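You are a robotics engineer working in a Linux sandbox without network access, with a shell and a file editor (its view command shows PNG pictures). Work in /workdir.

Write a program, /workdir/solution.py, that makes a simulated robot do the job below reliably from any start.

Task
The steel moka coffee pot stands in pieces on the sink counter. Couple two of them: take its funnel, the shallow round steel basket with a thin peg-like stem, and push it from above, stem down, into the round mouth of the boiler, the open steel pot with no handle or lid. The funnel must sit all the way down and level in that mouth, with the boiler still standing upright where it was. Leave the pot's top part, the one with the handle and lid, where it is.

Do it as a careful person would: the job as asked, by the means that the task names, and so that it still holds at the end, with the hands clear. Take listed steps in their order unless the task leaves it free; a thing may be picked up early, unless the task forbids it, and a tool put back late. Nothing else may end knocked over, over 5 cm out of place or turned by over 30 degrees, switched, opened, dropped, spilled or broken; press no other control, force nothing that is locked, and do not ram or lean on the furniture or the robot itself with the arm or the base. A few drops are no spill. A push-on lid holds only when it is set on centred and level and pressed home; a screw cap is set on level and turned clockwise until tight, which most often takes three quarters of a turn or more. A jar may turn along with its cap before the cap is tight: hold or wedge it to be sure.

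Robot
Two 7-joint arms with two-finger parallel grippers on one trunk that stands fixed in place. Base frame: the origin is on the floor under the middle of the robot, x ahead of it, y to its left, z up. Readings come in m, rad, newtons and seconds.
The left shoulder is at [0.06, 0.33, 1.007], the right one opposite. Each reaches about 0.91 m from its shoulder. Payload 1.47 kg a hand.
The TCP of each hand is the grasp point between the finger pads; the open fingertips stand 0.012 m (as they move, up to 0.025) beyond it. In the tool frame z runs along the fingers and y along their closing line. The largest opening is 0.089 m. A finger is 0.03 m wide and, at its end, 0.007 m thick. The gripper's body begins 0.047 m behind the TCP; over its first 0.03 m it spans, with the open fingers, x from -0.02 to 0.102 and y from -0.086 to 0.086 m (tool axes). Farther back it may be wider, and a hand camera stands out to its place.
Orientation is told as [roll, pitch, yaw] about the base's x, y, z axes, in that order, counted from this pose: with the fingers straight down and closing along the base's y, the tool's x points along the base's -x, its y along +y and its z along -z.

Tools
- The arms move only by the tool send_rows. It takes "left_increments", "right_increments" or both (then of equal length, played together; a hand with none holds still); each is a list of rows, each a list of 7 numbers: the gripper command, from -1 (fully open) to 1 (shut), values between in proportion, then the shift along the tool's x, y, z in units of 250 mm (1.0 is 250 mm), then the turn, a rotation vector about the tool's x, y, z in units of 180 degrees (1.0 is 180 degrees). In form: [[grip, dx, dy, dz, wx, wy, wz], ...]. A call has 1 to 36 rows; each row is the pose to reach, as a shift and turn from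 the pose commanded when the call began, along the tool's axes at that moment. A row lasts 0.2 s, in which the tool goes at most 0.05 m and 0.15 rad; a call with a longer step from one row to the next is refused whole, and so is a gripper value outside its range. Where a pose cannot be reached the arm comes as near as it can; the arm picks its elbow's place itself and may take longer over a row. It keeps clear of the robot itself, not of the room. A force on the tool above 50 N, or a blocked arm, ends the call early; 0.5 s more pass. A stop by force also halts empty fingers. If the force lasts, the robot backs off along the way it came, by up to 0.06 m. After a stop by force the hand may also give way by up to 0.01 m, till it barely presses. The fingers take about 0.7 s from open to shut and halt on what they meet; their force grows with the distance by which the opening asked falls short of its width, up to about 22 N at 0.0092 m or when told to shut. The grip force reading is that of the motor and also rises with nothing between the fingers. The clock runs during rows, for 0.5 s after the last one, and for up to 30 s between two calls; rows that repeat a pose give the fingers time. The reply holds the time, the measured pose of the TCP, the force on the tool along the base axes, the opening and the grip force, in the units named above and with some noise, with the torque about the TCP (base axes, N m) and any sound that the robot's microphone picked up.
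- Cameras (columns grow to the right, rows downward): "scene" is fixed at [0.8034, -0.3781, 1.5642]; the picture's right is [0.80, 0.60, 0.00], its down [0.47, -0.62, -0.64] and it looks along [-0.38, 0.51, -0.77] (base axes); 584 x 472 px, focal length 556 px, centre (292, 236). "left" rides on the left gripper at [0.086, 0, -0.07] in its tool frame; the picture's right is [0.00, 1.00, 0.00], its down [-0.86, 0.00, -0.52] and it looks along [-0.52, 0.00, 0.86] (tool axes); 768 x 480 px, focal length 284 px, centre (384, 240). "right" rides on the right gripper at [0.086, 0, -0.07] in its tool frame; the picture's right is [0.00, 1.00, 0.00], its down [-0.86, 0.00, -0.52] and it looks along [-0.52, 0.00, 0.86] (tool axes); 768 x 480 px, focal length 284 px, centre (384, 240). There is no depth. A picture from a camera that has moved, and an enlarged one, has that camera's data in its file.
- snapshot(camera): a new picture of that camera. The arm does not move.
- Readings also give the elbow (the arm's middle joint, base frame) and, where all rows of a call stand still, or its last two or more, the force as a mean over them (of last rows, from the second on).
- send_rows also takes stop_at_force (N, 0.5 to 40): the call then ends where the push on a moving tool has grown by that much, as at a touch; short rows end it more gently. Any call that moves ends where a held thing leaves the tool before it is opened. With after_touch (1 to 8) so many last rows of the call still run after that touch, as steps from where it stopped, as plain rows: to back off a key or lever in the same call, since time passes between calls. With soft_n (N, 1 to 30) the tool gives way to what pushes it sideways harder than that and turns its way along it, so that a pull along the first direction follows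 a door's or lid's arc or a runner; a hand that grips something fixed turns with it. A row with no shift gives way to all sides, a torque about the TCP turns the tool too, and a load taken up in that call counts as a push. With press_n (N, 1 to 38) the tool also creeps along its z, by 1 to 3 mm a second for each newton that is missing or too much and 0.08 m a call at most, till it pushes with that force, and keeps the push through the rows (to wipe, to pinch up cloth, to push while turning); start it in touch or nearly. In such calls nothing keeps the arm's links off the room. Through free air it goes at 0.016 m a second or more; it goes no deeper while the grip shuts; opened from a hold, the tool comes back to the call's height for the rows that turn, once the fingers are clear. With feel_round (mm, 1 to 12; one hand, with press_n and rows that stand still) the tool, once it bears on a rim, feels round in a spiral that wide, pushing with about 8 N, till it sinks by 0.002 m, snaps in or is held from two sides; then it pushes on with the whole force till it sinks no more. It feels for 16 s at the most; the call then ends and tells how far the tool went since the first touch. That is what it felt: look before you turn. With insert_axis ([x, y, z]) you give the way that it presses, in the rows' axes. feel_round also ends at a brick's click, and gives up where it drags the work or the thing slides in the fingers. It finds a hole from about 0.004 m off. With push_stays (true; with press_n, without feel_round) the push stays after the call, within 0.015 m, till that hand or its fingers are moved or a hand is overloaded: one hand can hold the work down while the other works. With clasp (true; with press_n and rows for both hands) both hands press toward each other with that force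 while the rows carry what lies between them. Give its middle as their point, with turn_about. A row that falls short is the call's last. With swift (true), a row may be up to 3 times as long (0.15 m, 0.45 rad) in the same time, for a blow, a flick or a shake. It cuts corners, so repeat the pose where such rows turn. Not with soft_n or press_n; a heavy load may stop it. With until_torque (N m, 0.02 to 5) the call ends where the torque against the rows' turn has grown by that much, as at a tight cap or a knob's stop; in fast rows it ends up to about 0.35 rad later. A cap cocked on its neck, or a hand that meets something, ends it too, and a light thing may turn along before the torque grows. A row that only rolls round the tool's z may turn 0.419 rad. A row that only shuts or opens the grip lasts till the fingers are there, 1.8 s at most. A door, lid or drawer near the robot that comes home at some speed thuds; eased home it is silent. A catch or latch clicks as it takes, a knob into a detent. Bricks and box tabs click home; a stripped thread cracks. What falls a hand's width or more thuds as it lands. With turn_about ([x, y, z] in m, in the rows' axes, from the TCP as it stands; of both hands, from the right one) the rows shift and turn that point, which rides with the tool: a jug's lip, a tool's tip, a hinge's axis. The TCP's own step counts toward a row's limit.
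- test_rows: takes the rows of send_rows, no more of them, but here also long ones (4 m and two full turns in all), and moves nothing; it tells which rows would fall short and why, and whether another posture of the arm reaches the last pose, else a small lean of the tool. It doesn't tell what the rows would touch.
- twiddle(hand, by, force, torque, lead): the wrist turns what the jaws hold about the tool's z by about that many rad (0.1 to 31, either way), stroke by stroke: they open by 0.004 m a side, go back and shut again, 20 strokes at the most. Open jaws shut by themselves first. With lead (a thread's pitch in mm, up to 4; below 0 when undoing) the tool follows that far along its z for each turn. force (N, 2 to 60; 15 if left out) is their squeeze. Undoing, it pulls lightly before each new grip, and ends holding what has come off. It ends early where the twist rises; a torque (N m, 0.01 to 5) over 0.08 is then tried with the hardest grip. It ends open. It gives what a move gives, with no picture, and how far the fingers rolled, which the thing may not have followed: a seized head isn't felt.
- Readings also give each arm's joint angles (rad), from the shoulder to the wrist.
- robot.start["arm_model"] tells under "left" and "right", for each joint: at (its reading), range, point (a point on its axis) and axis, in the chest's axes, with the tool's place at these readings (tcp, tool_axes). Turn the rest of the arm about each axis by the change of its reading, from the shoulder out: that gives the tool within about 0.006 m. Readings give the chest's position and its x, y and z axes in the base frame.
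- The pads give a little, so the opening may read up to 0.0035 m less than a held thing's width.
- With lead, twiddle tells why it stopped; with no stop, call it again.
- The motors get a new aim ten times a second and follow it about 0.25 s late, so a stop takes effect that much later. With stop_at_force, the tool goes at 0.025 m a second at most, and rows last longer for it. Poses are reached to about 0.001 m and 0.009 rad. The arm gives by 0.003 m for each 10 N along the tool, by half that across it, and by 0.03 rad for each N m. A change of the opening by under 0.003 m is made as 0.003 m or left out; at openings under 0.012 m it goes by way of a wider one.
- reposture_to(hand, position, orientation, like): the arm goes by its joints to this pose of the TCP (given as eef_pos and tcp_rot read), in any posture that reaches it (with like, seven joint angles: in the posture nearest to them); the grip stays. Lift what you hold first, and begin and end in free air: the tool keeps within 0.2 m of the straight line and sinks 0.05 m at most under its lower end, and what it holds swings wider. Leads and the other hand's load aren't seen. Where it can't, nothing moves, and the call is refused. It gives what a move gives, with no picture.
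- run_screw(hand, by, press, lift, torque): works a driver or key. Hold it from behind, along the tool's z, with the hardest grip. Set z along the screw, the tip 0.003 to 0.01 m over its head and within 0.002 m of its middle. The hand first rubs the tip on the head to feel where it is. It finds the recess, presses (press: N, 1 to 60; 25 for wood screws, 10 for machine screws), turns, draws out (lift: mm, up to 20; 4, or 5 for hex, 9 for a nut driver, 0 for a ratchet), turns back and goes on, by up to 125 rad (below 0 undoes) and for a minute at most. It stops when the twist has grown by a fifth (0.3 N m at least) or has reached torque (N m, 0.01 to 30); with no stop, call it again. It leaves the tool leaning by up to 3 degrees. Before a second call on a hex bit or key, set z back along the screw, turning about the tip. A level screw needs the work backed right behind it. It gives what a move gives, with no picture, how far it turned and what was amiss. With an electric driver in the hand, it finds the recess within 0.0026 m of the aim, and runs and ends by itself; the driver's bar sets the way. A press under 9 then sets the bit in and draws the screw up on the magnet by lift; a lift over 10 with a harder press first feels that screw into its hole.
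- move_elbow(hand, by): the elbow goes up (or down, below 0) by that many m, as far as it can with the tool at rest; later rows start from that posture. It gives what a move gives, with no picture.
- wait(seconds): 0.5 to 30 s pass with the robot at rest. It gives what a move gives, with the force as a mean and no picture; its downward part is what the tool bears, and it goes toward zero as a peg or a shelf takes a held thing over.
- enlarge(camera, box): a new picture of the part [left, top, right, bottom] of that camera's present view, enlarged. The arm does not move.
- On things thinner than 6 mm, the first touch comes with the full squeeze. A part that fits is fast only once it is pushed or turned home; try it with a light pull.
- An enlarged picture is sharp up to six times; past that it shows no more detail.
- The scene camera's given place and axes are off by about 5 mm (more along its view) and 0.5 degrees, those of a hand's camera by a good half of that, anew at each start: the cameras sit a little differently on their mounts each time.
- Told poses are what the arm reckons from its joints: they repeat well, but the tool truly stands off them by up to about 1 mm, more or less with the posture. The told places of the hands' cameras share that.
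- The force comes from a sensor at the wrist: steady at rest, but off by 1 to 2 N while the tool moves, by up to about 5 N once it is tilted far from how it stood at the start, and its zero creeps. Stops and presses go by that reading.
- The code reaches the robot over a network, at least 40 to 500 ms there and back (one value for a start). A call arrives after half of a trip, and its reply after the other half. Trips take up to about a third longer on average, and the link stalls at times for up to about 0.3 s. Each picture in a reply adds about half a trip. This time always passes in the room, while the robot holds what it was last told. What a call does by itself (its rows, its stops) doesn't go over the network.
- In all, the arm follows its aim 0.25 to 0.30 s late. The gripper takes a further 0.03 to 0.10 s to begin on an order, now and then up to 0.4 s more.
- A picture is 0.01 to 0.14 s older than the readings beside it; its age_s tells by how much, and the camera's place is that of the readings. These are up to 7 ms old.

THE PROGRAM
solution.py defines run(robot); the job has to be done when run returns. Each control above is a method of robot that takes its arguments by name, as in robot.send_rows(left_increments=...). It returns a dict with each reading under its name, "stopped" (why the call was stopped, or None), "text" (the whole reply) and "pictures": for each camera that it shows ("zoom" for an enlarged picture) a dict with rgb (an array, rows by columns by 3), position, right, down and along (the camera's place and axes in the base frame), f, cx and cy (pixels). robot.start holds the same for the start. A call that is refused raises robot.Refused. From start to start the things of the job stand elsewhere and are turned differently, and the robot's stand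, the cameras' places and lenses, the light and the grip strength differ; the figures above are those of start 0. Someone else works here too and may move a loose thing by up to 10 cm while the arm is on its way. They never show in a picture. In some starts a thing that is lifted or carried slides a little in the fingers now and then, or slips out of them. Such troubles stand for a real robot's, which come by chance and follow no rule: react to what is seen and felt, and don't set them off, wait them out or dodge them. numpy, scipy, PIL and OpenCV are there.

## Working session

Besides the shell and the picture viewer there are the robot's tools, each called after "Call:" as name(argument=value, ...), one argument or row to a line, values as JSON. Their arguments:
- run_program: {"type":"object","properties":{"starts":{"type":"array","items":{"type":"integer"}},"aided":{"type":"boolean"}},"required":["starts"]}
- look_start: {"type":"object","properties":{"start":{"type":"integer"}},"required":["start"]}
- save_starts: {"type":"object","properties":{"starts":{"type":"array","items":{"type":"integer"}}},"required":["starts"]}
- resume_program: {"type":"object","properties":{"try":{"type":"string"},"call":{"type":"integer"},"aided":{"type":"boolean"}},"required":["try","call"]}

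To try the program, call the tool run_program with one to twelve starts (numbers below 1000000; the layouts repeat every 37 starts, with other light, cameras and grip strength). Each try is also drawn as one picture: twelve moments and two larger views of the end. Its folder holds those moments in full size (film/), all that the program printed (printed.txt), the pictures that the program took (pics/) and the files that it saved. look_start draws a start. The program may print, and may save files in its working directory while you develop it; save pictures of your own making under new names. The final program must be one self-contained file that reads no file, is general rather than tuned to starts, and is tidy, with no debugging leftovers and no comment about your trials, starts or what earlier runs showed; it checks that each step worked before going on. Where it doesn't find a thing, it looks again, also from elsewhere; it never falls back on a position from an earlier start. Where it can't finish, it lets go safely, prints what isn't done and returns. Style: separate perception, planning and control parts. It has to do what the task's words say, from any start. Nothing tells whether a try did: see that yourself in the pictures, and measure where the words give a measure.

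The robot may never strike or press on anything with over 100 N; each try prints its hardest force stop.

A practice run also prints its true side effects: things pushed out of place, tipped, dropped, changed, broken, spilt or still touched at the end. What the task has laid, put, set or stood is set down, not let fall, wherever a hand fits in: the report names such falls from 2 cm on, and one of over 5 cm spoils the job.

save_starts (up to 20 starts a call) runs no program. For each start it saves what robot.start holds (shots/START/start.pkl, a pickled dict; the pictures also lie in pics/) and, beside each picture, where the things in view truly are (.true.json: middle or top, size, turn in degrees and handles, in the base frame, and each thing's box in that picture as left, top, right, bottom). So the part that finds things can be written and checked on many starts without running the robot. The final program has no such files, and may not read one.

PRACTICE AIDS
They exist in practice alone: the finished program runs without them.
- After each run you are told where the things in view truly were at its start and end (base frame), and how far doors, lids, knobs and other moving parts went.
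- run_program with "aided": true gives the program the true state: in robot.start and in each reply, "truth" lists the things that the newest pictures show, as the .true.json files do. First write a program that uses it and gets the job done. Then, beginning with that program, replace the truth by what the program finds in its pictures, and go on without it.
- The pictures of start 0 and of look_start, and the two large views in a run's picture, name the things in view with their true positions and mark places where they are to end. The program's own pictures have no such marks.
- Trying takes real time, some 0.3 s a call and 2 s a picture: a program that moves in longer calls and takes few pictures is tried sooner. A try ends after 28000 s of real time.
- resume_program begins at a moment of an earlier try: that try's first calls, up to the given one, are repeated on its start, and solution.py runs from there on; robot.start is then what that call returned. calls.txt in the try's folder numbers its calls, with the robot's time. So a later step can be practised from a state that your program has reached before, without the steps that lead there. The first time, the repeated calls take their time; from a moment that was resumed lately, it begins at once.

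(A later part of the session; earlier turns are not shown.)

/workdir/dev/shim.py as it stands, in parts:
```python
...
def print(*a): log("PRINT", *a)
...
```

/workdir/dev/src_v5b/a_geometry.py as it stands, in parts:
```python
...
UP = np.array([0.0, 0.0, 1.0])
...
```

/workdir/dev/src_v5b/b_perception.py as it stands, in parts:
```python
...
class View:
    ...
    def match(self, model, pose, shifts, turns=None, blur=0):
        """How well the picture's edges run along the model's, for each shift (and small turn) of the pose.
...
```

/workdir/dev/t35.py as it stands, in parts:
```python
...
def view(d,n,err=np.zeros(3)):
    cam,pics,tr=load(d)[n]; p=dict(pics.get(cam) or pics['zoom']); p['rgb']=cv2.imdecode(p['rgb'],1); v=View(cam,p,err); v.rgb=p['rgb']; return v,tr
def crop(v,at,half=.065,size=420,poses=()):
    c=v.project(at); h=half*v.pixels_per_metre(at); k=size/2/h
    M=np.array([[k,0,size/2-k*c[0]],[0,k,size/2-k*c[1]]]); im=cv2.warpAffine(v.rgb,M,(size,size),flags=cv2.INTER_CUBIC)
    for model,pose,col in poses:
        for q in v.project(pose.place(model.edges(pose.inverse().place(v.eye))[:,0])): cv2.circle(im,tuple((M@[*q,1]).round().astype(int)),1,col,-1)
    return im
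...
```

```bash
cd /workdir; python dev/s2.py 045 | sed 's/ n3 / /g'; for d in runs/045*; do grep -A2 DROP $d/trace.txt | grep -v PRINT | head -3 | sed -n '1p;3p' | cut -c1-150; done
```

```text
start1020 t=1850.9 l-direct a39 h-15 l39 s0 @0.8,0.1,0.93 t0 | INJ |0.4/0.35/0.53 !the funnel is not seen in the boiler. |0.37/0.42/0.56 !the funnel is not seen in the boiler. |0.46/0.36/0.51 !the funnel is not seen in the boiler. |0.38/0.36/0.54 !the funnel is not seen in the boiler. |0.38/0.34/0.53* !the funnel is not seen in the boiler. |0.38/0.43/0.56 !the funnel is not seen in the boiler. |0.52*/0.34/0.48 !the funnel is not seen in the boiler. |0.38/0.34/0.54 !the funnel is not seen in the boiler. |0.4/0.32/0.55 !the funnel is not seen in the boiler. |0.38/0.42/0.55 !the funnel is not seen in the boiler. |0.49*/0.37/0.47/0.39/0.35/0.54 !the funnel is not seen in the boiler. |0.4/0.34/0.54 !the funnel is not seen in the boiler. |0.38/0.42/0.55 !the funnel is not seen in the boiler. |0.49*/0.34/0.55* !the funnel is not seen in the boiler. |0.4/0.33/0.55 !the funnel is not seen in the boiler. |0.41/0.36/0.55 !the funnel is not seen in the boiler. |0.36/0.42/0.55 !the funnel is not seen in the boiler. |0.49*/0.36/0.5/0.37/0.35/0.54 !the funnel is not seen in the boiler. |0.38/0.33/0.55 !the funnel is not seen in the boiler. | !Not done: the funnel is not seated in the boiler, as several attempts did not get it there. |FAIL 0.631, -0.214, 0.889 t44 dz-6 dx14
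start1021 t=120.0 r-direct a35 h45 l35 s0 @0.53,0.11,0.93 t0 | INJ |FAIL 0.723, -0.173, 0.897 t4 dz2 dx5
start1022 t=2016.1 r-direct a35 h29 l35 s0 @0.54,-0.05,0.93 t0 | INJ |0.35/0.32/0.5/0.36/0.34/0.5 !the right hand fell short of its aim. |0.43/0.33/0.51 !the funnel is not seen in the boiler. |0.4/0.35/0.49/0.36/0.34/0.52 !the funnel is not seen in the boiler. |0.33/0.34/0.49/0.43/0.36/0.56 !the funnel is not seen in the boiler. |0.38/0.35/0.51 !the funnel is not seen in the boiler. |0.38/0.31/0.53 !the funnel is not seen in the boiler. |0.33/0.34/0.49/0.42/0.34/0.5 !the funnel is not seen in the boiler. |0.38/0.37/0.53 !the funnel is not seen in the boiler. |0.38/0.3/0.53 !the funnel is not seen in the boiler. |0.32/0.33/0.5/0.44/0.34/0.5 !the funnel is not seen in the boiler. |0.38/0.39/0.46/0.38/0.36/0.53 !the funnel is not seen in the boiler. |0.32/0.33/0.47/0.42/0.33/0.51 !the funnel is not seen in the boiler. |0.39/0.35/0.49/0.38/0.32/0.51 !the funnel is not seen in the boiler. |0.33/0.34/0.49*/0.43/0.35/0.49/0.41/0.34/0.5 !Not done: the funnel is not seated in the boiler, as the funnel was not found. |FAIL 0.677, -0.1, 0.888 t47 dz-7 dx13
start1023 t=766.8 r-direct a35 h29 l35 s0 @0.55,0.03,0.94 t0 | SLIP |0.8* r-stem a-150 h30 l31 s0 @0.66,-0.07,0.85 t179 | SLIP |0.83* r-stem a-145 h32 l36 s1 @0.67,-0.08,0.85 t179 |0.79* l-direct a59 h37 l-4 s13 @0.57,0.02,0.89 t65 | SLIP |0.76* r-pinch a45 h86 l13 s24 @0.62,-0.07,0.89 t65 |0.68* l-basket a100 h-3 l35 s0 @0.61,0.06,0.89 t65 |0.8* r-direct a29 h-157 l-35 s0 @0.61,0.07,0.89 t65 | INJ |0.44/0.38/0.45/0.4/0.43/0.46/0.48/0.39/0.44 !Not done: the funnel is not seated in the boiler, as the funnel was not found. |FAIL 0.748, -0.146, 0.885 t52 dz-10 dx12
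start1024 t=225.9 l-direct a35 h-30 l35 s0 @0.68,0.01,0.94 t0 | INJ |0.43/0.36/0.39/0.38/0.37/0.46* !Not done: the funnel is not seated in the boiler, as no hand can take it where it is. |FAIL 0.658, -0.129, 0.886 t51 dz-9 dx12
start1025 t=458.5 l-direct a35 h-15 l35 s0 @0.56,0.09,0.93 t0 | INJ |0.37/0.37/0.31/0.37/0.41/0.33 l-direct a59 h25 l-7 s13 @0.56,0.26,0.75 t51 | !the funnel is not where it was expected. |0.4/0.4/0.34/0.37/0.39/0.32/0.4/0.36/0.3 !Not done: the funnel is not seated in the boiler, as the funnel was not found. |FAIL 0.705, 0.057, 0.886 t51 dz-9 dx12
start1026 t=277.7 l-direct a35 h-15 l35 s0 @0.57,0.11,0.93 t0 | INJ |0.43/0.32/0.32/0.44/0.32/0.35/0.49/0.35/0.34 !Not done: the funnel is not seated in the boiler, as the funnel was not found. |FAIL 0.692, -0.079, 0.885 t52 dz-10 dx12
start1027 t=130.6 l-direct a35 h-15 l35 s0 @0.73,0.11,0.94 t0 | INJ |0.43*/0.35/0.33 !Not done: the funnel is not seated in the boiler, as no hand can take it where it is. |FAIL 0.603, -0.085, 0.886 t51 dz-9 dx12
DROP 0.1199729783614682 [0.0046 0.004  0.    ] 5.339440932294443
32 t=50.2 l 1 [ 0.6189 -0.2091  1.0624] F [0.0, -0.9, 0.2] w 0.0888 0.0 f[0.631, -0.214, 0.889] t44 p[0.617, -0.216, 0.895] t0  
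DROP 0.07868836862518419 [-0.0027  0.0037 -0.    ] 3.371245881457725
31 t=42.4 r 1 [ 0.7302 -0.1865  1.0204] F [-0.6, 0.0, 0.0] w 0.0887 0.0 f[0.73, -0.185, 0.897] t16 p[0.733, -0.19, 0.895] t0  
DROP 0.06971259038150603 [-0.0013  0.0051 -0.    ] 2.9247899308431116
32 t=44.3 r 1 [ 0.6776 -0.1133  1.0108] F [-0.3, 0.3, 0.3] w 0.0884 0.0 f[0.676, -0.104, 0.889] t45 p[0.682, -0.117, 0.895] t0  
DROP 0.09839793874519578 [ 0.003  0.004 -0.   ] 5.990041830548854
250 t=537.4 r 1 [ 0.7416 -0.1452  1.0405] F [0.1, 0.8, 0.1] w 0.0887 0.1 f[0.748, -0.146, 0.885] t52 p[0.737, -0.151, 0.895] t0  
DROP 0.08868050269094661 [0.0052 0.0029 0.    ] 13.84705687468757
32 t=46.5 l 1 [ 0.651  -0.1292  1.0311] F [0.0, 0.1, 0.0] w 0.0883 0.1 f[0.658, -0.129, 0.886] t51 p[0.647, -0.134, 0.895] t0  
DROP 0.09567616417218047 [-0.0037  0.0163  0.    ] 7.068678411423787
32 t=37.9 l 1 [0.7018 0.0612 1.0355] F [-0.1, 0.2, -0.1] w 0.0889 0.0 f[0.705, 0.057, 0.886] t51 p[0.708, 0.045, 0.895] t0  
DROP 0.08119636323665877 [-0.0081 -0.0099  0.    ] 1.0236293914434595
32 t=37.7 l 1 [ 0.6935 -0.0831  1.0209] F [0.2, 0.0, 0.0] w 0.0888 0.1 f[0.692, -0.079, 0.885] t52 p[0.702, -0.072, 0.895] t0  
DROP 0.07215888117930251 [-0.0034 -0.0029 -0.    ] 13.61713436415562
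32 t=39.5 l 1 [ 0.5967 -0.0744  1.0116] F [0.1, 0.0, 0.9] w 0.0888 0.1 f[0.603, -0.085, 0.886] t51 p[0.6, -0.073, 0.895] t0  
```

```bash
cd /workdir
cat > dev/t42.py <<'E'
exec(open('dev/t35.py').read().rsplit("if __name__",1)[0])
ims=[]
for s in range(1020,1028):
    d=f'runs/045_start{s}'; L=open(d+'/trace.txt').read().split('INJECTED')[1].split('\n')
    for l in L:
        g=re.match(r'\s+(\d+) see (left|right) funnel ([\d.]+)',l)
        if g: break
    v,tr=view(d,int(g[1])); print(s,l.strip()[:110]); ims.append(crop(v,np.array(tr['p']['centre'])+.045*UP,size=330))
cv2.imwrite('dev/o.png',np.vstack([np.hstack(ims[:4]),np.hstack(ims[4:])])[:,:,::-1])
E
python dev/t42.py; sed -n '/INJECTED/,$p' runs/045_start1021/trace.txt | grep -v " l [0-9]* \[0.3[56]" | cut -c1-165 | tail -42
```

```text
1020 46 see right funnel 0.49 [ 0.6086 -0.2167  0.9401] tilt 5.9 err [-22.7  -7.1   8.3]
1021 45 see right funnel 0.81 [ 0.7326 -0.197   0.9384] tilt 15.8 err [-0.6 -0.7  0.1]
1022 46 see right funnel 0.47 [ 0.6856 -0.1245  0.9397] tilt 2.5 err [ 11.2 -19.7   7.8]
1023 264 see right funnel 0.43 [ 0.7422 -0.1471  0.9386] tilt 15.4 err [-14.9   5.7  12.2]
1024 46 see right funnel 0.37 [ 0.6521 -0.1286  0.9408] tilt 5.3 err [-6.9  4.3 12. ]
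1025 46 see left funnel 0.4 [0.7129 0.0409 0.9384] tilt 12.1 err [  5.3 -24.7  10.4]
1026 46 see right funnel 0.42 [ 0.7073 -0.0782  0.9392] tilt 19.0 err [20.8 13.7 13.6]
1027 46 see right funnel 0.5 [ 0.6042 -0.0678  0.9394] tilt 14.9 err [-4.5 26.7 11.8]
35 t=49.8 r 10 [ 0.42   -0.25    1.1802] F [-0.2, 0.0, -0.1] w 0.0887 0.0 f[0.73, -0.185, 0.897] t16 p[0.733, -0.19, 0.895] t0  
    39 see left boiler 0.91 [ 0.7341 -0.1902  0.9384] tilt 0.0 err [ 1.1 -0.2 -1.6]
    40 see right boiler 0.84 [ 0.7339 -0.1917  0.9387] tilt 0.0 err [ 0.9 -1.7 -1.3]
    41 see scene boiler 0.89 [ 0.7317 -0.199   0.9435] tilt 0.0 err [-1.3 -9.   3.5]
42 t=58.0 r 9 [ 0.7342 -0.1892  1.0604] F [0.1, 0.0, 0.1] w 0.0887 0.0 f[0.73, -0.185, 0.897] t16 p[0.733, -0.19, 0.895] t0  
    44 see right boiler 1.01 [ 0.7328 -0.1906  0.9397] tilt 0.0 err [-0.2 -0.6 -0.3]
    45 see right funnel 0.81 [ 0.7326 -0.197   0.9384] tilt 15.8 err [-0.6 -0.7  0.1]
46 t=61.4 r 1 [ 0.7325 -0.1898  1.0587] F [-0.4, -0.3, 0.0] w 0.0887 0.1 f[0.73, -0.185, 0.897] t16 p[0.733, -0.19, 0.895] t0  
47 t=62.6 r 3 [ 0.7339 -0.1911  1.0141] F [-0.4, -0.2, 0.3] w 0.0887 0.0 f[0.73, -0.185, 0.897] t16 p[0.733, -0.19, 0.895] t0  
    48 see right boiler 0.96 [ 0.7323 -0.1905  0.9393] tilt 0.0 err [-0.7 -0.5 -0.7]
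    48 see right funnel 0.76 [ 0.7323 -0.1967  0.9381] tilt 15.4 err [-1.3 -0.8 -0.4]
49 t=65.3 r 1 [ 0.7339 -0.1908  1.0146] F [-0.2, -0.2, 0.4] w 0.0 22.7 f[0.73, -0.185, 0.897] t16 p[0.733, -0.19, 0.895] t0  
50 t=66.9 r 4 [ 0.73   -0.1911  0.9975] F [0.1, -0.2, 0.1] w 0.0 22.4 f[0.73, -0.185, 0.897] t16 p[0.733, -0.19, 0.895] t0  
51 t=69.4 r 9 [ 0.7294 -0.191   0.9571] F [-0.1, 0.1, 0.1] w 0.0 22.9 f[0.73, -0.185, 0.897] t16 p[0.733, -0.19, 0.895] t0  
52 t=75.6 r 28 [ 0.7298 -0.1917  0.9573] F [-0.1, -0.1, 0.0] w 0.0 22.4 f[0.73, -0.177, 0.897] t5 p[0.732, -0.183, 0.895] t0  
53 t=78.3 r 10 [ 0.7306 -0.1904  1.0163] F [-0.1, -0.2, -0.2] w 0.0 22.5 f[0.73, -0.177, 0.897] t5 p[0.732, -0.183, 0.895] t0  
54 t=79.8 r 1 [ 0.7302 -0.1897  1.017 ] F [0.0, -0.3, 0.3] w 0.0887 0.1 f[0.73, -0.177, 0.897] t5 p[0.732, -0.183, 0.895] t0  
55 t=81.8 r 6 [ 0.7321 -0.1913  1.0147] F [-0.3, -0.3, -0.1] w 0.0887 0.0 f[0.73, -0.177, 0.897] t5 p[0.732, -0.183, 0.895] t0  
    56 see right boiler 0.96 [ 0.7315 -0.1834  0.9392] tilt 0.0 err [-0.5 -0.4 -0.8]
    56 see right funnel 0.8 [ 0.7319 -0.1809  0.9392] tilt 6.3 err [-1.3 -0.4 -0.5]
57 t=84.5 r 1 [ 0.7323 -0.1913  1.0144] F [-0.5, -0.1, -0.1] w 0.0 22.4 f[0.73, -0.177, 0.897] t5 p[0.732, -0.183, 0.895] t0  
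58 t=86.3 r 6 [ 0.7288 -0.1847  0.9974] F [-0.1, -0.3, 0.0] w 0.0 22.7 f[0.73, -0.177, 0.897] t5 p[0.732, -0.183, 0.895] t0  
59 t=88.8 r 9 [ 0.7294 -0.1834  0.9557] F [-0.1, 0.0, 0.2] w 0.0 22.5 f[0.73, -0.177, 0.897] t5 p[0.732, -0.183, 0.895] t0  
60 t=95.1 r 28 [ 0.7289 -0.1844  0.9576] F [-0.4, 0.2, 0.1] w 0.0 23.0 f[0.723, -0.173, 0.897] t4 p[0.725, -0.178, 0.895] t0  
61 t=97.7 r 10 [ 0.7295 -0.1839  1.0168] F [-0.1, -0.2, -0.3] w 0.0 22.5 f[0.723, -0.173, 0.897] t4 p[0.725, -0.178, 0.895] t0  
62 t=99.2 r 1 [ 0.7295 -0.1838  1.0166] F [-0.1, -0.3, -0.1] w 0.0887 0.0 f[0.723, -0.173, 0.897] t4 p[0.725, -0.178, 0.895] t0  
63 t=101.2 r 7 [ 0.7304 -0.1832  1.0154] F [0.3, -0.5, -0.6] w 0.0887 0.2 f[0.723, -0.173, 0.897] t4 p[0.725, -0.178, 0.895] t0  
    64 see right boiler 1.0 [ 0.7246 -0.1788  0.9392] tilt 0.0 err [-0.4 -0.8 -0.8]
    64 see right funnel 0.85 [ 0.7235 -0.1775  0.9392] tilt 4.9 err [-1.  -1.2 -0.7]
65 t=103.7 r 1 [ 0.7304 -0.183   1.0149] F [-0.2, -0.2, -0.1] w 0.0 22.4 f[0.723, -0.173, 0.897] t4 p[0.725, -0.178, 0.895] t0  
66 t=105.1 r 3 [ 0.7222 -0.1776  0.9868] F [-0.2, -0.1, 0.3] w 0.0 22.6 f[0.723, -0.173, 0.897] t4 p[0.725, -0.178, 0.895] t0  
67 t=111.0 r 28 [ 0.7229 -0.1777  0.9446] F [-0.4, -0.4, 0.6] w 0.0 23.3 f[0.723, -0.173, 0.897] t4 p[0.725, -0.178, 0.895] t0 stopped in row 26 (right hand): the fo
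68 t=112.3 r 3 [ 0.7202 -0.1733  0.945 ] F [0.5, -1.5, 2.1] w 0.0 22.6 f[0.723, -0.173, 0.897] t4 p[0.725, -0.178, 0.895] t0  
69 t=113.7 r 4 [ 0.72   -0.1727  1.0063] F [-0.4, -0.3, -0.2] w 0.0 22.6 f[0.723, -0.173, 0.897] t4 p[0.725, -0.178, 0.895] t0  
70 t=115.2 r 1 [ 0.7205 -0.1731  1.0061] F [-0.4, 0.0, -0.3] w 0.0887 0.0 f[0.723, -0.173, 0.897] t4 p[0.725, -0.178, 0.895] t0  
71 t=116.2 r 2 [ 0.7245 -0.1781  1.0149] F [-1.0, -0.1, 0.2] w 0.0887 0.1 f[0.723, -0.173, 0.897] t4 p[0.725, -0.178, 0.895] t0  
    72 see right boiler 1.0 [ 0.7245 -0.178   0.9393] tilt 0.0 err [-0.5  0.  -0.7]
    72 see right funnel 0.83 [ 0.7233 -0.1765  0.9393] tilt 4.3 err [-1.3 -0.7 -0.6]
PRINT The funnel sits all the way down and level in the boiler.
73 t=120.0 l 10 [0.4198 0.2497 1.18  ] F [0.4, 0.7, 1.2] w 0.0887 0.1 f[0.723, -0.173, 0.897] t4 p[0.725, -0.178, 0.895] t0  
73 t=120.0 r 10 [ 0.4191 -0.2485  1.1783] F [-0.6, 0.0, 0.3] w 0.0887 0.0 f[0.723, -0.173, 0.897] t4 p[0.725, -0.178, 0.895] t0  
END f[0.723, -0.173, 0.897] t4 p[0.725, -0.178, 0.895] t0
```

View /workdir/dev/o.png

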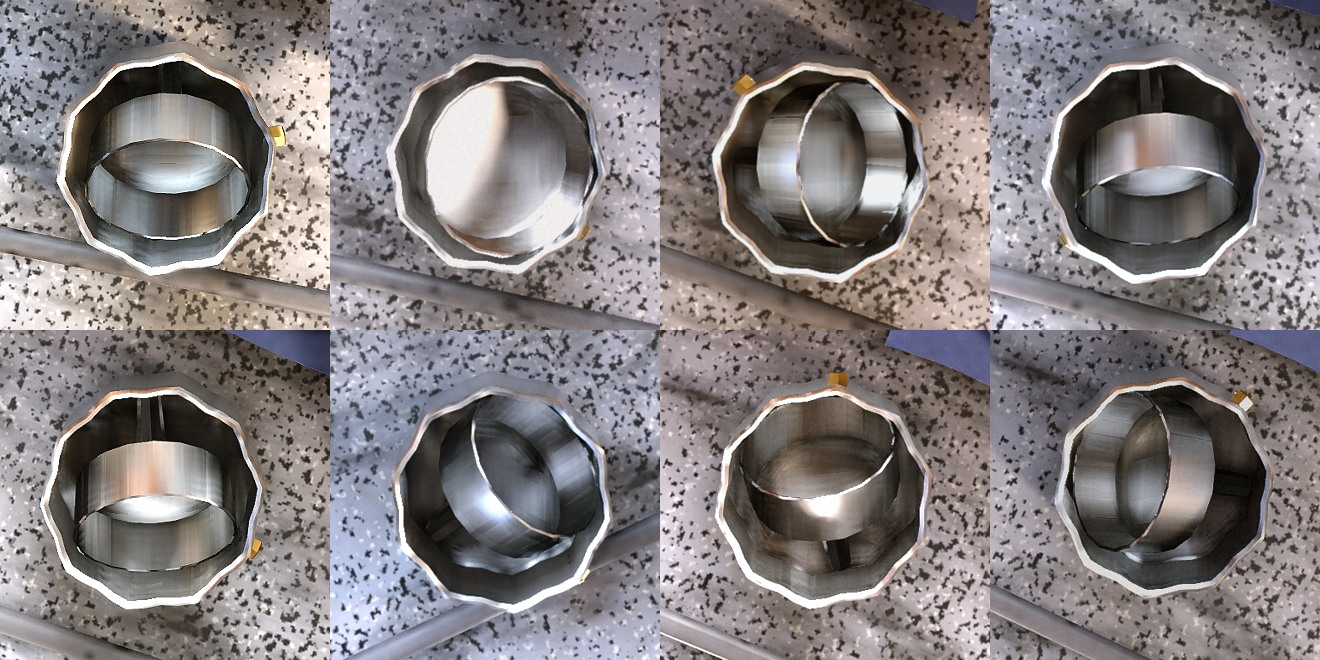

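```bash
cd /workdir && wc -l src/*.py && cat dev/build.sh && cat src/a_geometry.py
```

```text
  142 src/a_geometry.py
  186 src/b_perception.py
   48 src/c_fit.py
  104 src/d_eyes.py
  304 src/e_planning.py
   86 src/f_control.py
  295 src/g_job.py
 1165 total
#!/bin/bash
# build.sh            -> final program;  build.sh dev [extra.py] -> with logging shim
cd /workdir; cat src/*.py > solution.py
if [ "$1" = dev ]; then [ -n "$2" ] && cat $2 >> solution.py; cat dev/shim.py >> solution.py; fi
python -m py_compile solution.py && wc -l solution.py
"""Couples the funnel of a moka pot into its boiler.

The file has five parts: geometry, perception, planning, control and the job that ties them together.
Lengths are in metres and angles in radians.
"""
from dataclasses import dataclass
from functools import cached_property
from itertools import chain, cycle, islice, product

import cv2
import numpy as np
from scipy import ndimage
from scipy.spatial.transform import Rotation


# ----------------------------------------------------------------------------------------------------
# Geometry
# ----------------------------------------------------------------------------------------------------

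UP = np.array([0.0, 0.0, 1.0])
HANDS = ("left", "right")
SIDE = {"left": 1, "right": -1}
COUNTER_HEIGHT = 0.85
SINK_DEPTH = 0.136
SINK_HALF_SIZE = np.array([0.164, 0.157])

# Both parts have their origin in the middle of the rim, with z pointing out of the mouth.
FUNNEL_RADIUS = 0.036
FUNNEL_BORE = 0.0345
BASKET_HEIGHT = 0.025
BASKET_DEPTH = 0.0247
STEM_RADIUS = 0.0063
FUNNEL_HEIGHT = 0.086
FUNNEL_OUTLINE = np.array([[side * radius, 0, -depth] for side in (-1, 1) for radius, depth in (
    (FUNNEL_RADIUS, 0), (FUNNEL_RADIUS, BASKET_HEIGHT), (STEM_RADIUS, 0.065), (STEM_RADIUS, FUNNEL_HEIGHT))])
LYING_TILT, BALANCED_TILT = np.radians([65, 97])
BOILER_RADIUS = 0.0555
BOILER_HEIGHT = 0.09


class Failure(Exception):
    """The job cannot go on."""


def unit(vectors):
    return vectors / np.linalg.norm(vectors, axis=-1, keepdims=True)


def turn(axis, angle):
    return Rotation.from_euler(axis, angle).as_matrix()


def tipped(heading, tilt):
    """Axes whose z leans by `tilt` towards the heading and whose y stays level."""
    return turn("z", heading) @ turn("y", tilt)


def circle(count):
    return np.arange(count) * 2 * np.pi / count


def compass(count):
    """Level directions, evenly spread."""
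    return np.column_stack([np.cos(circle(count)), np.sin(circle(count)), np.zeros(count)])


def sink_radius(offsets):
    """A distance from the middle of the sink that is 1 all along its edge, a rounded square."""
    return np.linalg.norm(offsets[..., :2] / SINK_HALF_SIZE, ord=3.2, axis=-1)


def angle_between(a, b):
    return np.arccos(np.clip(unit(a) @ unit(b), -1, 1))


def swing(a, b):
    """The shortest rotation that takes the direction a to b."""
    normal = np.cross(a, b) + 1e-12
    return Rotation.from_rotvec(unit(normal) * angle_between(a, b)).as_matrix()


def flat_distance(a, b):
    return np.linalg.norm((a - b)[:2])


def bearing(origin, point):
    return np.arctan2(point[1] - origin[1], point[0] - origin[0])


@dataclass
class Pose:
    at: np.ndarray
    axes: np.ndarray

    @property
    def z(self):
        return self.axes[:, 2]

    @property
    def tilt(self):
        return angle_between(self.z, UP)

    def __matmul__(self, other):
        return Pose(self.place(other.at), self.axes @ other.axes)

    def place(self, points):
        return self.at + points @ self.axes.T

    def inverse(self):
        return Pose(-self.axes.T @ self.at, self.axes.T)

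    def shifted(self, shift):
        return Pose(self.at + shift, self.axes)

    def at_height(self, height):
        return self.shifted((height - self.at[2]) * UP)

    def spun(self, angle):
        return Pose(self.at, self.axes @ turn("z", angle))

    def angle_to(self, other):
        return np.arccos(np.clip((np.sum(self.axes * other.axes) - 1) / 2, -1, 1))


def steps_along(path, step):
    """Poses from the first of a path through the others, at most `step` and a small turn apart."""
    for start, end in zip(path, path[1:]):
        shift, rotation = end.at - start.at, Rotation.from_matrix(start.axes.T @ end.axes).as_rotvec()
        count = max(1, int(np.ceil(max(np.linalg.norm(shift) / step, np.linalg.norm(rotation) / 0.13))))
        for share in np.arange(1, count + 1) / count:
            yield Pose(start.at + share * shift, start.axes @ Rotation.from_rotvec(share * rotation).as_matrix())


def resting_funnel(place, heading, tilt):
    """The funnel with its rim over a place and its lowest point level with that place."""
    axes = tipped(heading, tilt)
    return Pose(place - np.min(FUNNEL_OUTLINE @ turn("y", tilt)[2]) * UP, axes)


def tool_pose(readings, hand):
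    axes = Rotation.from_euler("xyz", readings[hand + "_tcp_rot"]).as_matrix() @ np.diag([-1.0, 1.0, -1.0])
    return Pose(np.array(readings[hand + "_eef_pos"], float), axes)
```

```bash
cd /workdir && cat src/g_job.py
```

```text
# ----------------------------------------------------------------------------------------------------
# The job
# ----------------------------------------------------------------------------------------------------

MOST_ATTEMPTS = 20
LEVEL_TILT = np.radians(5)


def other(hand):
    return HANDS[1 - HANDS.index(hand)]


class Job:
    """Looks, plans and acts in turn. After any setback it empties the hand and begins again with a new look."""

    def __init__(self, robot):
        self.arms, self.eyes = Arms(robot), Eyes(robot)
        self.hand = HANDS[0]
        self.room = self.held = None
        self.tried_picks = []
        self.sidesteps = cycle(SIDESTEPS)

    @property
    def tool(self):
        return self.arms.pose(self.hand)

    def do(self):
        for number in range(MOST_ATTEMPTS):
            try:
                if self.attempt(untouched=number == 0):
                    return
            except Setback as setback:
                print(f"Looking again, as {setback}.")
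            self.let_go()
        raise Failure("several attempts did not get it there")

    def attempt(self, untouched):
        """Seats the funnel, or lays it down another way if no grasp suits the boiler. Tells whether it is seated."""
        funnel = self.survey(untouched)
        if self.is_in_boiler(funnel):
            self.go_over_boiler()
        else:
            plan = self.start_plan(funnel)
            if plan.way.seat is None:
                self.pick(funnel, plan)
                self.lay_down([plan.way])
                return False
            self.room.boiler = self.see(BOILER, self.room.boiler, 0.016)
            watch = Watch(self.eyes, (other(self.hand), "scene"), self.room.boiler)
            self.pick(funnel, plan)
            self.insert(plan.way.seat.axes, watch)
        self.push_home()
        return True

    def is_in_boiler(self, funnel):
        return flat_distance(funnel.at, self.room.boiler.at) < 0.02

    def survey(self, untouched):
        """Finds the boiler and the sink, and returns the funnel's pose. An untouched funnel is likely to stand."""
        for place in LOOKOUTS:
            self.go_to_lookout(place)
            views = [self.eyes.look(camera) for camera in (*HANDS, "scene")]
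            sink, boiler = find_sink(views), self.eyes.search(views, BOILER, UPRIGHT_BOILER)
            missing = "boiler" if boiler is None else "sink" if sink is None else "funnel"
            if missing == "funnel":
                self.room = Room(sink, boiler)
                standing = self.eyes.search(views, FUNNEL, UPRIGHT_FUNNEL) if untouched else None
                funnel = standing or self.find_in_boiler() or self.find_fallen()
                if funnel:
                    return funnel
        raise Failure(f"the {missing} was not found")

    def go_to_lookout(self, place):
        arms = self.arms
        arms.send({hand: way_to_lookout(hand, arms.pose(hand), arms.wrist_angle(hand), place) for hand in HANDS})

    def paths(self, hand, path):
        """One hand's path, with the other hand going out of its way."""
        return {hand: path, other(hand): [watch_post(other(hand), self.room.boiler)]}

    def go_over_boiler(self):
        """Makes the hand that is nearer to the boiler the working one, and brings it there."""
        self.hand = nearer_hand(self.room.boiler.at)
        self.arms.move_both(self.paths(self.hand, [above(self.hand, self.room.boiler.at, CARRY_HEIGHT)]))

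    def find_in_boiler(self):
        self.go_over_boiler()
        seen = self.sight_in_boiler()
        return seen.pose if seen.score > CLEAR_SCORE else None

    def find_fallen(self):
        """The search from near by, for a funnel that stands or lies anywhere on the counter or in the sink."""
        sightings = []
        for hand, tools, corners in self.room.landing_areas(next(self.sidesteps)):
            sightings.append(fit_fallen_funnel([self.look_from(hand, tool) for tool in tools], corners))
            if sightings[-1].score > CLEAR_SCORE:
                break
        seen = best_of(sightings, 1)[0]
        may_be_boilers_rim = self.is_in_boiler(seen.pose)
        return seen.pose if seen.score > (SURE_SCORE if may_be_boilers_rim else FAIR_SCORE) else None

    def look_from(self, hand, tool):
        self.arms.send(self.paths(hand, [tool]))
        return self.eyes.look(hand)

    def start_plan(self, funnel):
        """Goes to the start of the best plan that the arm can follow, also in the posture that it has there."""
        for plan in islice(Planner(self.room).plans(funnel, self.tried_picks), 150):
            paths = self.paths(plan.hand, plan.path)
            if self.arms.can_follow(paths):
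                self.hand = plan.hand
                self.arms.move_both(self.paths(plan.hand, [plan.way.start]))
                if self.arms.can_follow(paths):
                    self.tried_picks.append(plan.pick)
                    return plan
        raise Failure("no hand can take it where it is")

    def see(self, model, guess, reach, tilts=False):
        """The part's pose near the guess, measured with the working hand's camera."""
        seen = self.eyes.track(self.eyes.look(self.hand), model, [guess], reach, reach / 2, tilts)
        if seen.score < SURE_SCORE:
            raise Setback(f"the {model.name} is not where it was expected")
        return seen.pose

    def pick(self, funnel, plan):
        """Comes down on the funnel, with two more looks on the way, takes it and lifts it."""
        hand, aim = self.hand, plan.pick
        self.arms.move(hand, lifted(aim))
        try:
            self.descend(backed_off(aim, CARRY_HEIGHT))
            for far, near, reach in ((CARRY_HEIGHT, 0.05, 0.013), (0.05, 0, 0.005)):
                seen = self.see(FUNNEL, funnel, reach, tilts=funnel.tilt > 0)
                funnel, aim = seen, following(aim, funnel, seen)
                self.descend(backed_off(aim, far), backed_off(aim, near))
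            self.held = self.tool.inverse() @ funnel
            self.arms.grip(hand, SHUT)
            self.check_width(plan.grasp.width)
        except Setback:
            self.arms.grip(hand, OPEN)
            raise
        self.arms.move(hand, backed_off(aim, CARRY_HEIGHT), lifted(aim), step=0.025)
        self.check_width(plan.grasp.width)

    def descend(self, *path):
        self.arms.creep(self.hand, *path)
        self.arms.check_arrival(self.hand, path[-1])

    def check_width(self, width):
        if abs(self.arms.width(self.hand) - width) > 0.007:
            raise Setback("the funnel is not between the fingers")

    def check_hold(self):
        """Measures how the funnel sits in the fingers, and returns its pose in the room."""
        self.check_width(2 * FUNNEL_BORE)
        guesses = [self.tool @ pose for pose in slid_poses(self.held)]
        seen = self.eyes.track(self.eyes.look(self.hand), FUNNEL, guesses, 0.006, 0.004, True)
        if seen.score < FAIR_SCORE:
            raise Setback("the funnel is not seen in the fingers")
        self.held = self.tool.inverse() @ seen.pose
        return seen.pose

    def is_lined_up(self):
        """Whether both the rim and the foot of the held funnel are on the boiler's axis."""
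        funnel, boiler = self.check_hold(), self.room.boiler
        foot = funnel.at - FUNNEL_HEIGHT * funnel.z
        return flat_distance(funnel.at, boiler.at) < 0.0018 and flat_distance(foot, boiler.at) < 0.0028

    def insert(self, axes, watch):
        """Lowers the funnel into the boiler until the fingers are just over its rim, and lets go of it there."""
        hand, seat = self.hand, Pose(self.room.boiler.at, axes)
        self.check_hold()
        self.arms.move(hand, holding(self.held, seat.shifted(CARRY_HEIGHT * UP)), step=0.035)
        self.check_hold()
        if not watch.sees_no_change():
            raise Setback("the boiler has been moved")
        gap = 0.003
        for _ in range(6):
            aim = holding(self.held, seat)
            aim = aim.shifted((max(seat.at[2] - aim.place(PAD_CORNER)[2], 0) + gap) * UP)
            if not self.arms.creep(hand, aim.at_height(self.tool.at[2]), aim):
                self.arms.move(hand, self.tool.shifted(0.01 * UP))
                self.check_hold()
                gap += 0.001
            elif self.is_lined_up():
                self.arms.grip(hand, OPEN)
                return
        raise Setback("the funnel does not go into the boiler")

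    def sight_in_boiler(self):
        """Measures the boiler from above, and returns the best fit of a funnel that stands in it."""
        view = self.eyes.look(self.hand)
        boiler = self.eyes.track(view, BOILER, [self.room.boiler], 0.015, 0.004)
        if boiler.score < SURE_SCORE:
            raise Setback("the boiler is not where it was expected")
        self.room.boiler = boiler.pose
        return self.eyes.track(view, FUNNEL, poses_in_boiler(boiler.pose), 0.006, tilts=True)

    def look_into_boiler(self):
        """Rises over the boiler, and returns the pose of the funnel in it."""
        mouth = self.room.boiler.at
        self.arms.move(self.hand, self.tool.at_height(max(self.tool.at[2], mouth[2] + 0.05)),
                       above(self.hand, mouth, 0.075), step=0.025)
        seen = self.sight_in_boiler()
        basket = seen.pose.at - BASKET_HEIGHT * seen.pose.z
        if seen.score < SURE_SCORE or flat_distance(basket, self.room.boiler.at) > 0.006:
            raise Setback("the funnel is not seen in the boiler")
        return seen.pose

    def set_upright(self, funnel):
        """Raises a funnel that leans on the boiler's wall, with a sideways stroke of the shut fingers."""
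        if self.hand != nearer_hand(self.room.boiler.at):
            self.go_over_boiler()
            funnel = self.look_into_boiler()
        start, end = righting_stroke(self.hand, self.room.boiler, funnel)
        self.arms.grip(self.hand, SHUT)
        self.arms.move(self.hand, start.shifted(0.04 * UP), step=0.02)
        self.descend(start)
        self.arms.send({self.hand: [end, start]}, 0.002, stop_at_force=6)
        self.arms.move(self.hand, start, start.shifted(0.06 * UP), step=0.012)
        self.arms.grip(self.hand, OPEN)

    def press(self, funnel):
        """Pushes on the floor of the basket with shut fingers, and draws a leaning funnel upright by it.

        Tells whether that floor is all the way down.
        """
        hand = self.hand
        self.arms.grip(hand, SHUT)
        aim = above(hand, funnel.at, 0)
        aim = aim.shifted(-aim.axes @ SHUT_FINGERTIP)
        self.arms.move(hand, aim.shifted(0.02 * UP), step=0.012)
        touched = self.arms.touch(hand, 0.055, force=6)
        depth = funnel.at[2] - self.tool.place(SHUT_FINGERTIP)[2]
        if touched and funnel.tilt > LEVEL_TILT / 2:
            upright = (FUNNEL_HEIGHT - BASKET_DEPTH) * (UP - funnel.z)
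            self.arms.move(hand, self.tool.shifted(upright - 0.001 * UP), step=0.002)
        self.arms.move(hand, self.tool.at_height(aim.at[2] + 0.04), step=0.02)
        self.arms.grip(hand, OPEN)
        if not touched:
            raise Setback("no funnel is felt in the boiler")
        return depth > BASKET_DEPTH - 0.005

    def push_home(self):
        """Pushes the funnel in the boiler until it is felt to be down and seen to be level."""
        is_down = False
        for _ in range(8):
            funnel = self.look_into_boiler()
            if funnel.tilt > LEVEL_TILT:
                self.set_upright(funnel)
                is_down = False
            elif is_down:
                return
            else:
                is_down = self.press(funnel)
        raise Failure("it does not go all the way down and level when pushed")

    def lay_down(self, ways):
        """Lowers the held funnel onto a free spot: along the first way that the arm can go, or else as it is held."""
        path = next((way.path for way in ways if self.arms.can_follow({self.hand: way.path})), None)
        try:
            if path:
                self.arms.move(self.hand, *path[:-1], step=0.035)
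                self.descend(path[-1].shifted(0.025 * UP))
            else:
                spot, _ = next(self.room.rests())
                self.arms.move(self.hand, Pose(spot, self.tool.axes).at_height(self.tool.at[2]))
        except Setback as setback:
            print(f"The free spot was not reached, as {setback}.")
        if self.arms.holds_something(self.hand):
            self.arms.touch(self.hand, self.tool.at[2] - COUNTER_HEIGHT + SINK_DEPTH, force=3)
            self.arms.grip(self.hand, OPEN)

    def let_go(self):
        """Lays down what the hand still holds, and raises the open hand."""
        hand = self.hand
        if self.arms.holds_something(hand):
            self.arms.send({hand: [lifted(self.tool)]}, step=0.025)
            views = [self.eyes.look(camera) for camera in (other(hand), "scene")]
            self.room.boiler = self.eyes.search(views, BOILER, UPRIGHT_BOILER) or self.room.boiler
            self.lay_down(islice(Planner(self.room).ways_down(hand, self.held), 20))
        self.arms.send({hand: [lifted(self.tool)]}, step=0.02)
        self.arms.grip(hand, OPEN)


def run(robot):
    job = Job(robot)
    try:
        job.do()
        print("The funnel sits all the way down and level in the boiler.")
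    except (Failure, robot.Refused) as failure:
        print(f"Not done: the funnel is not seated in the boiler, as {failure}.")
        job.let_go()
    job.go_to_lookout(LOOKOUTS[0])
```

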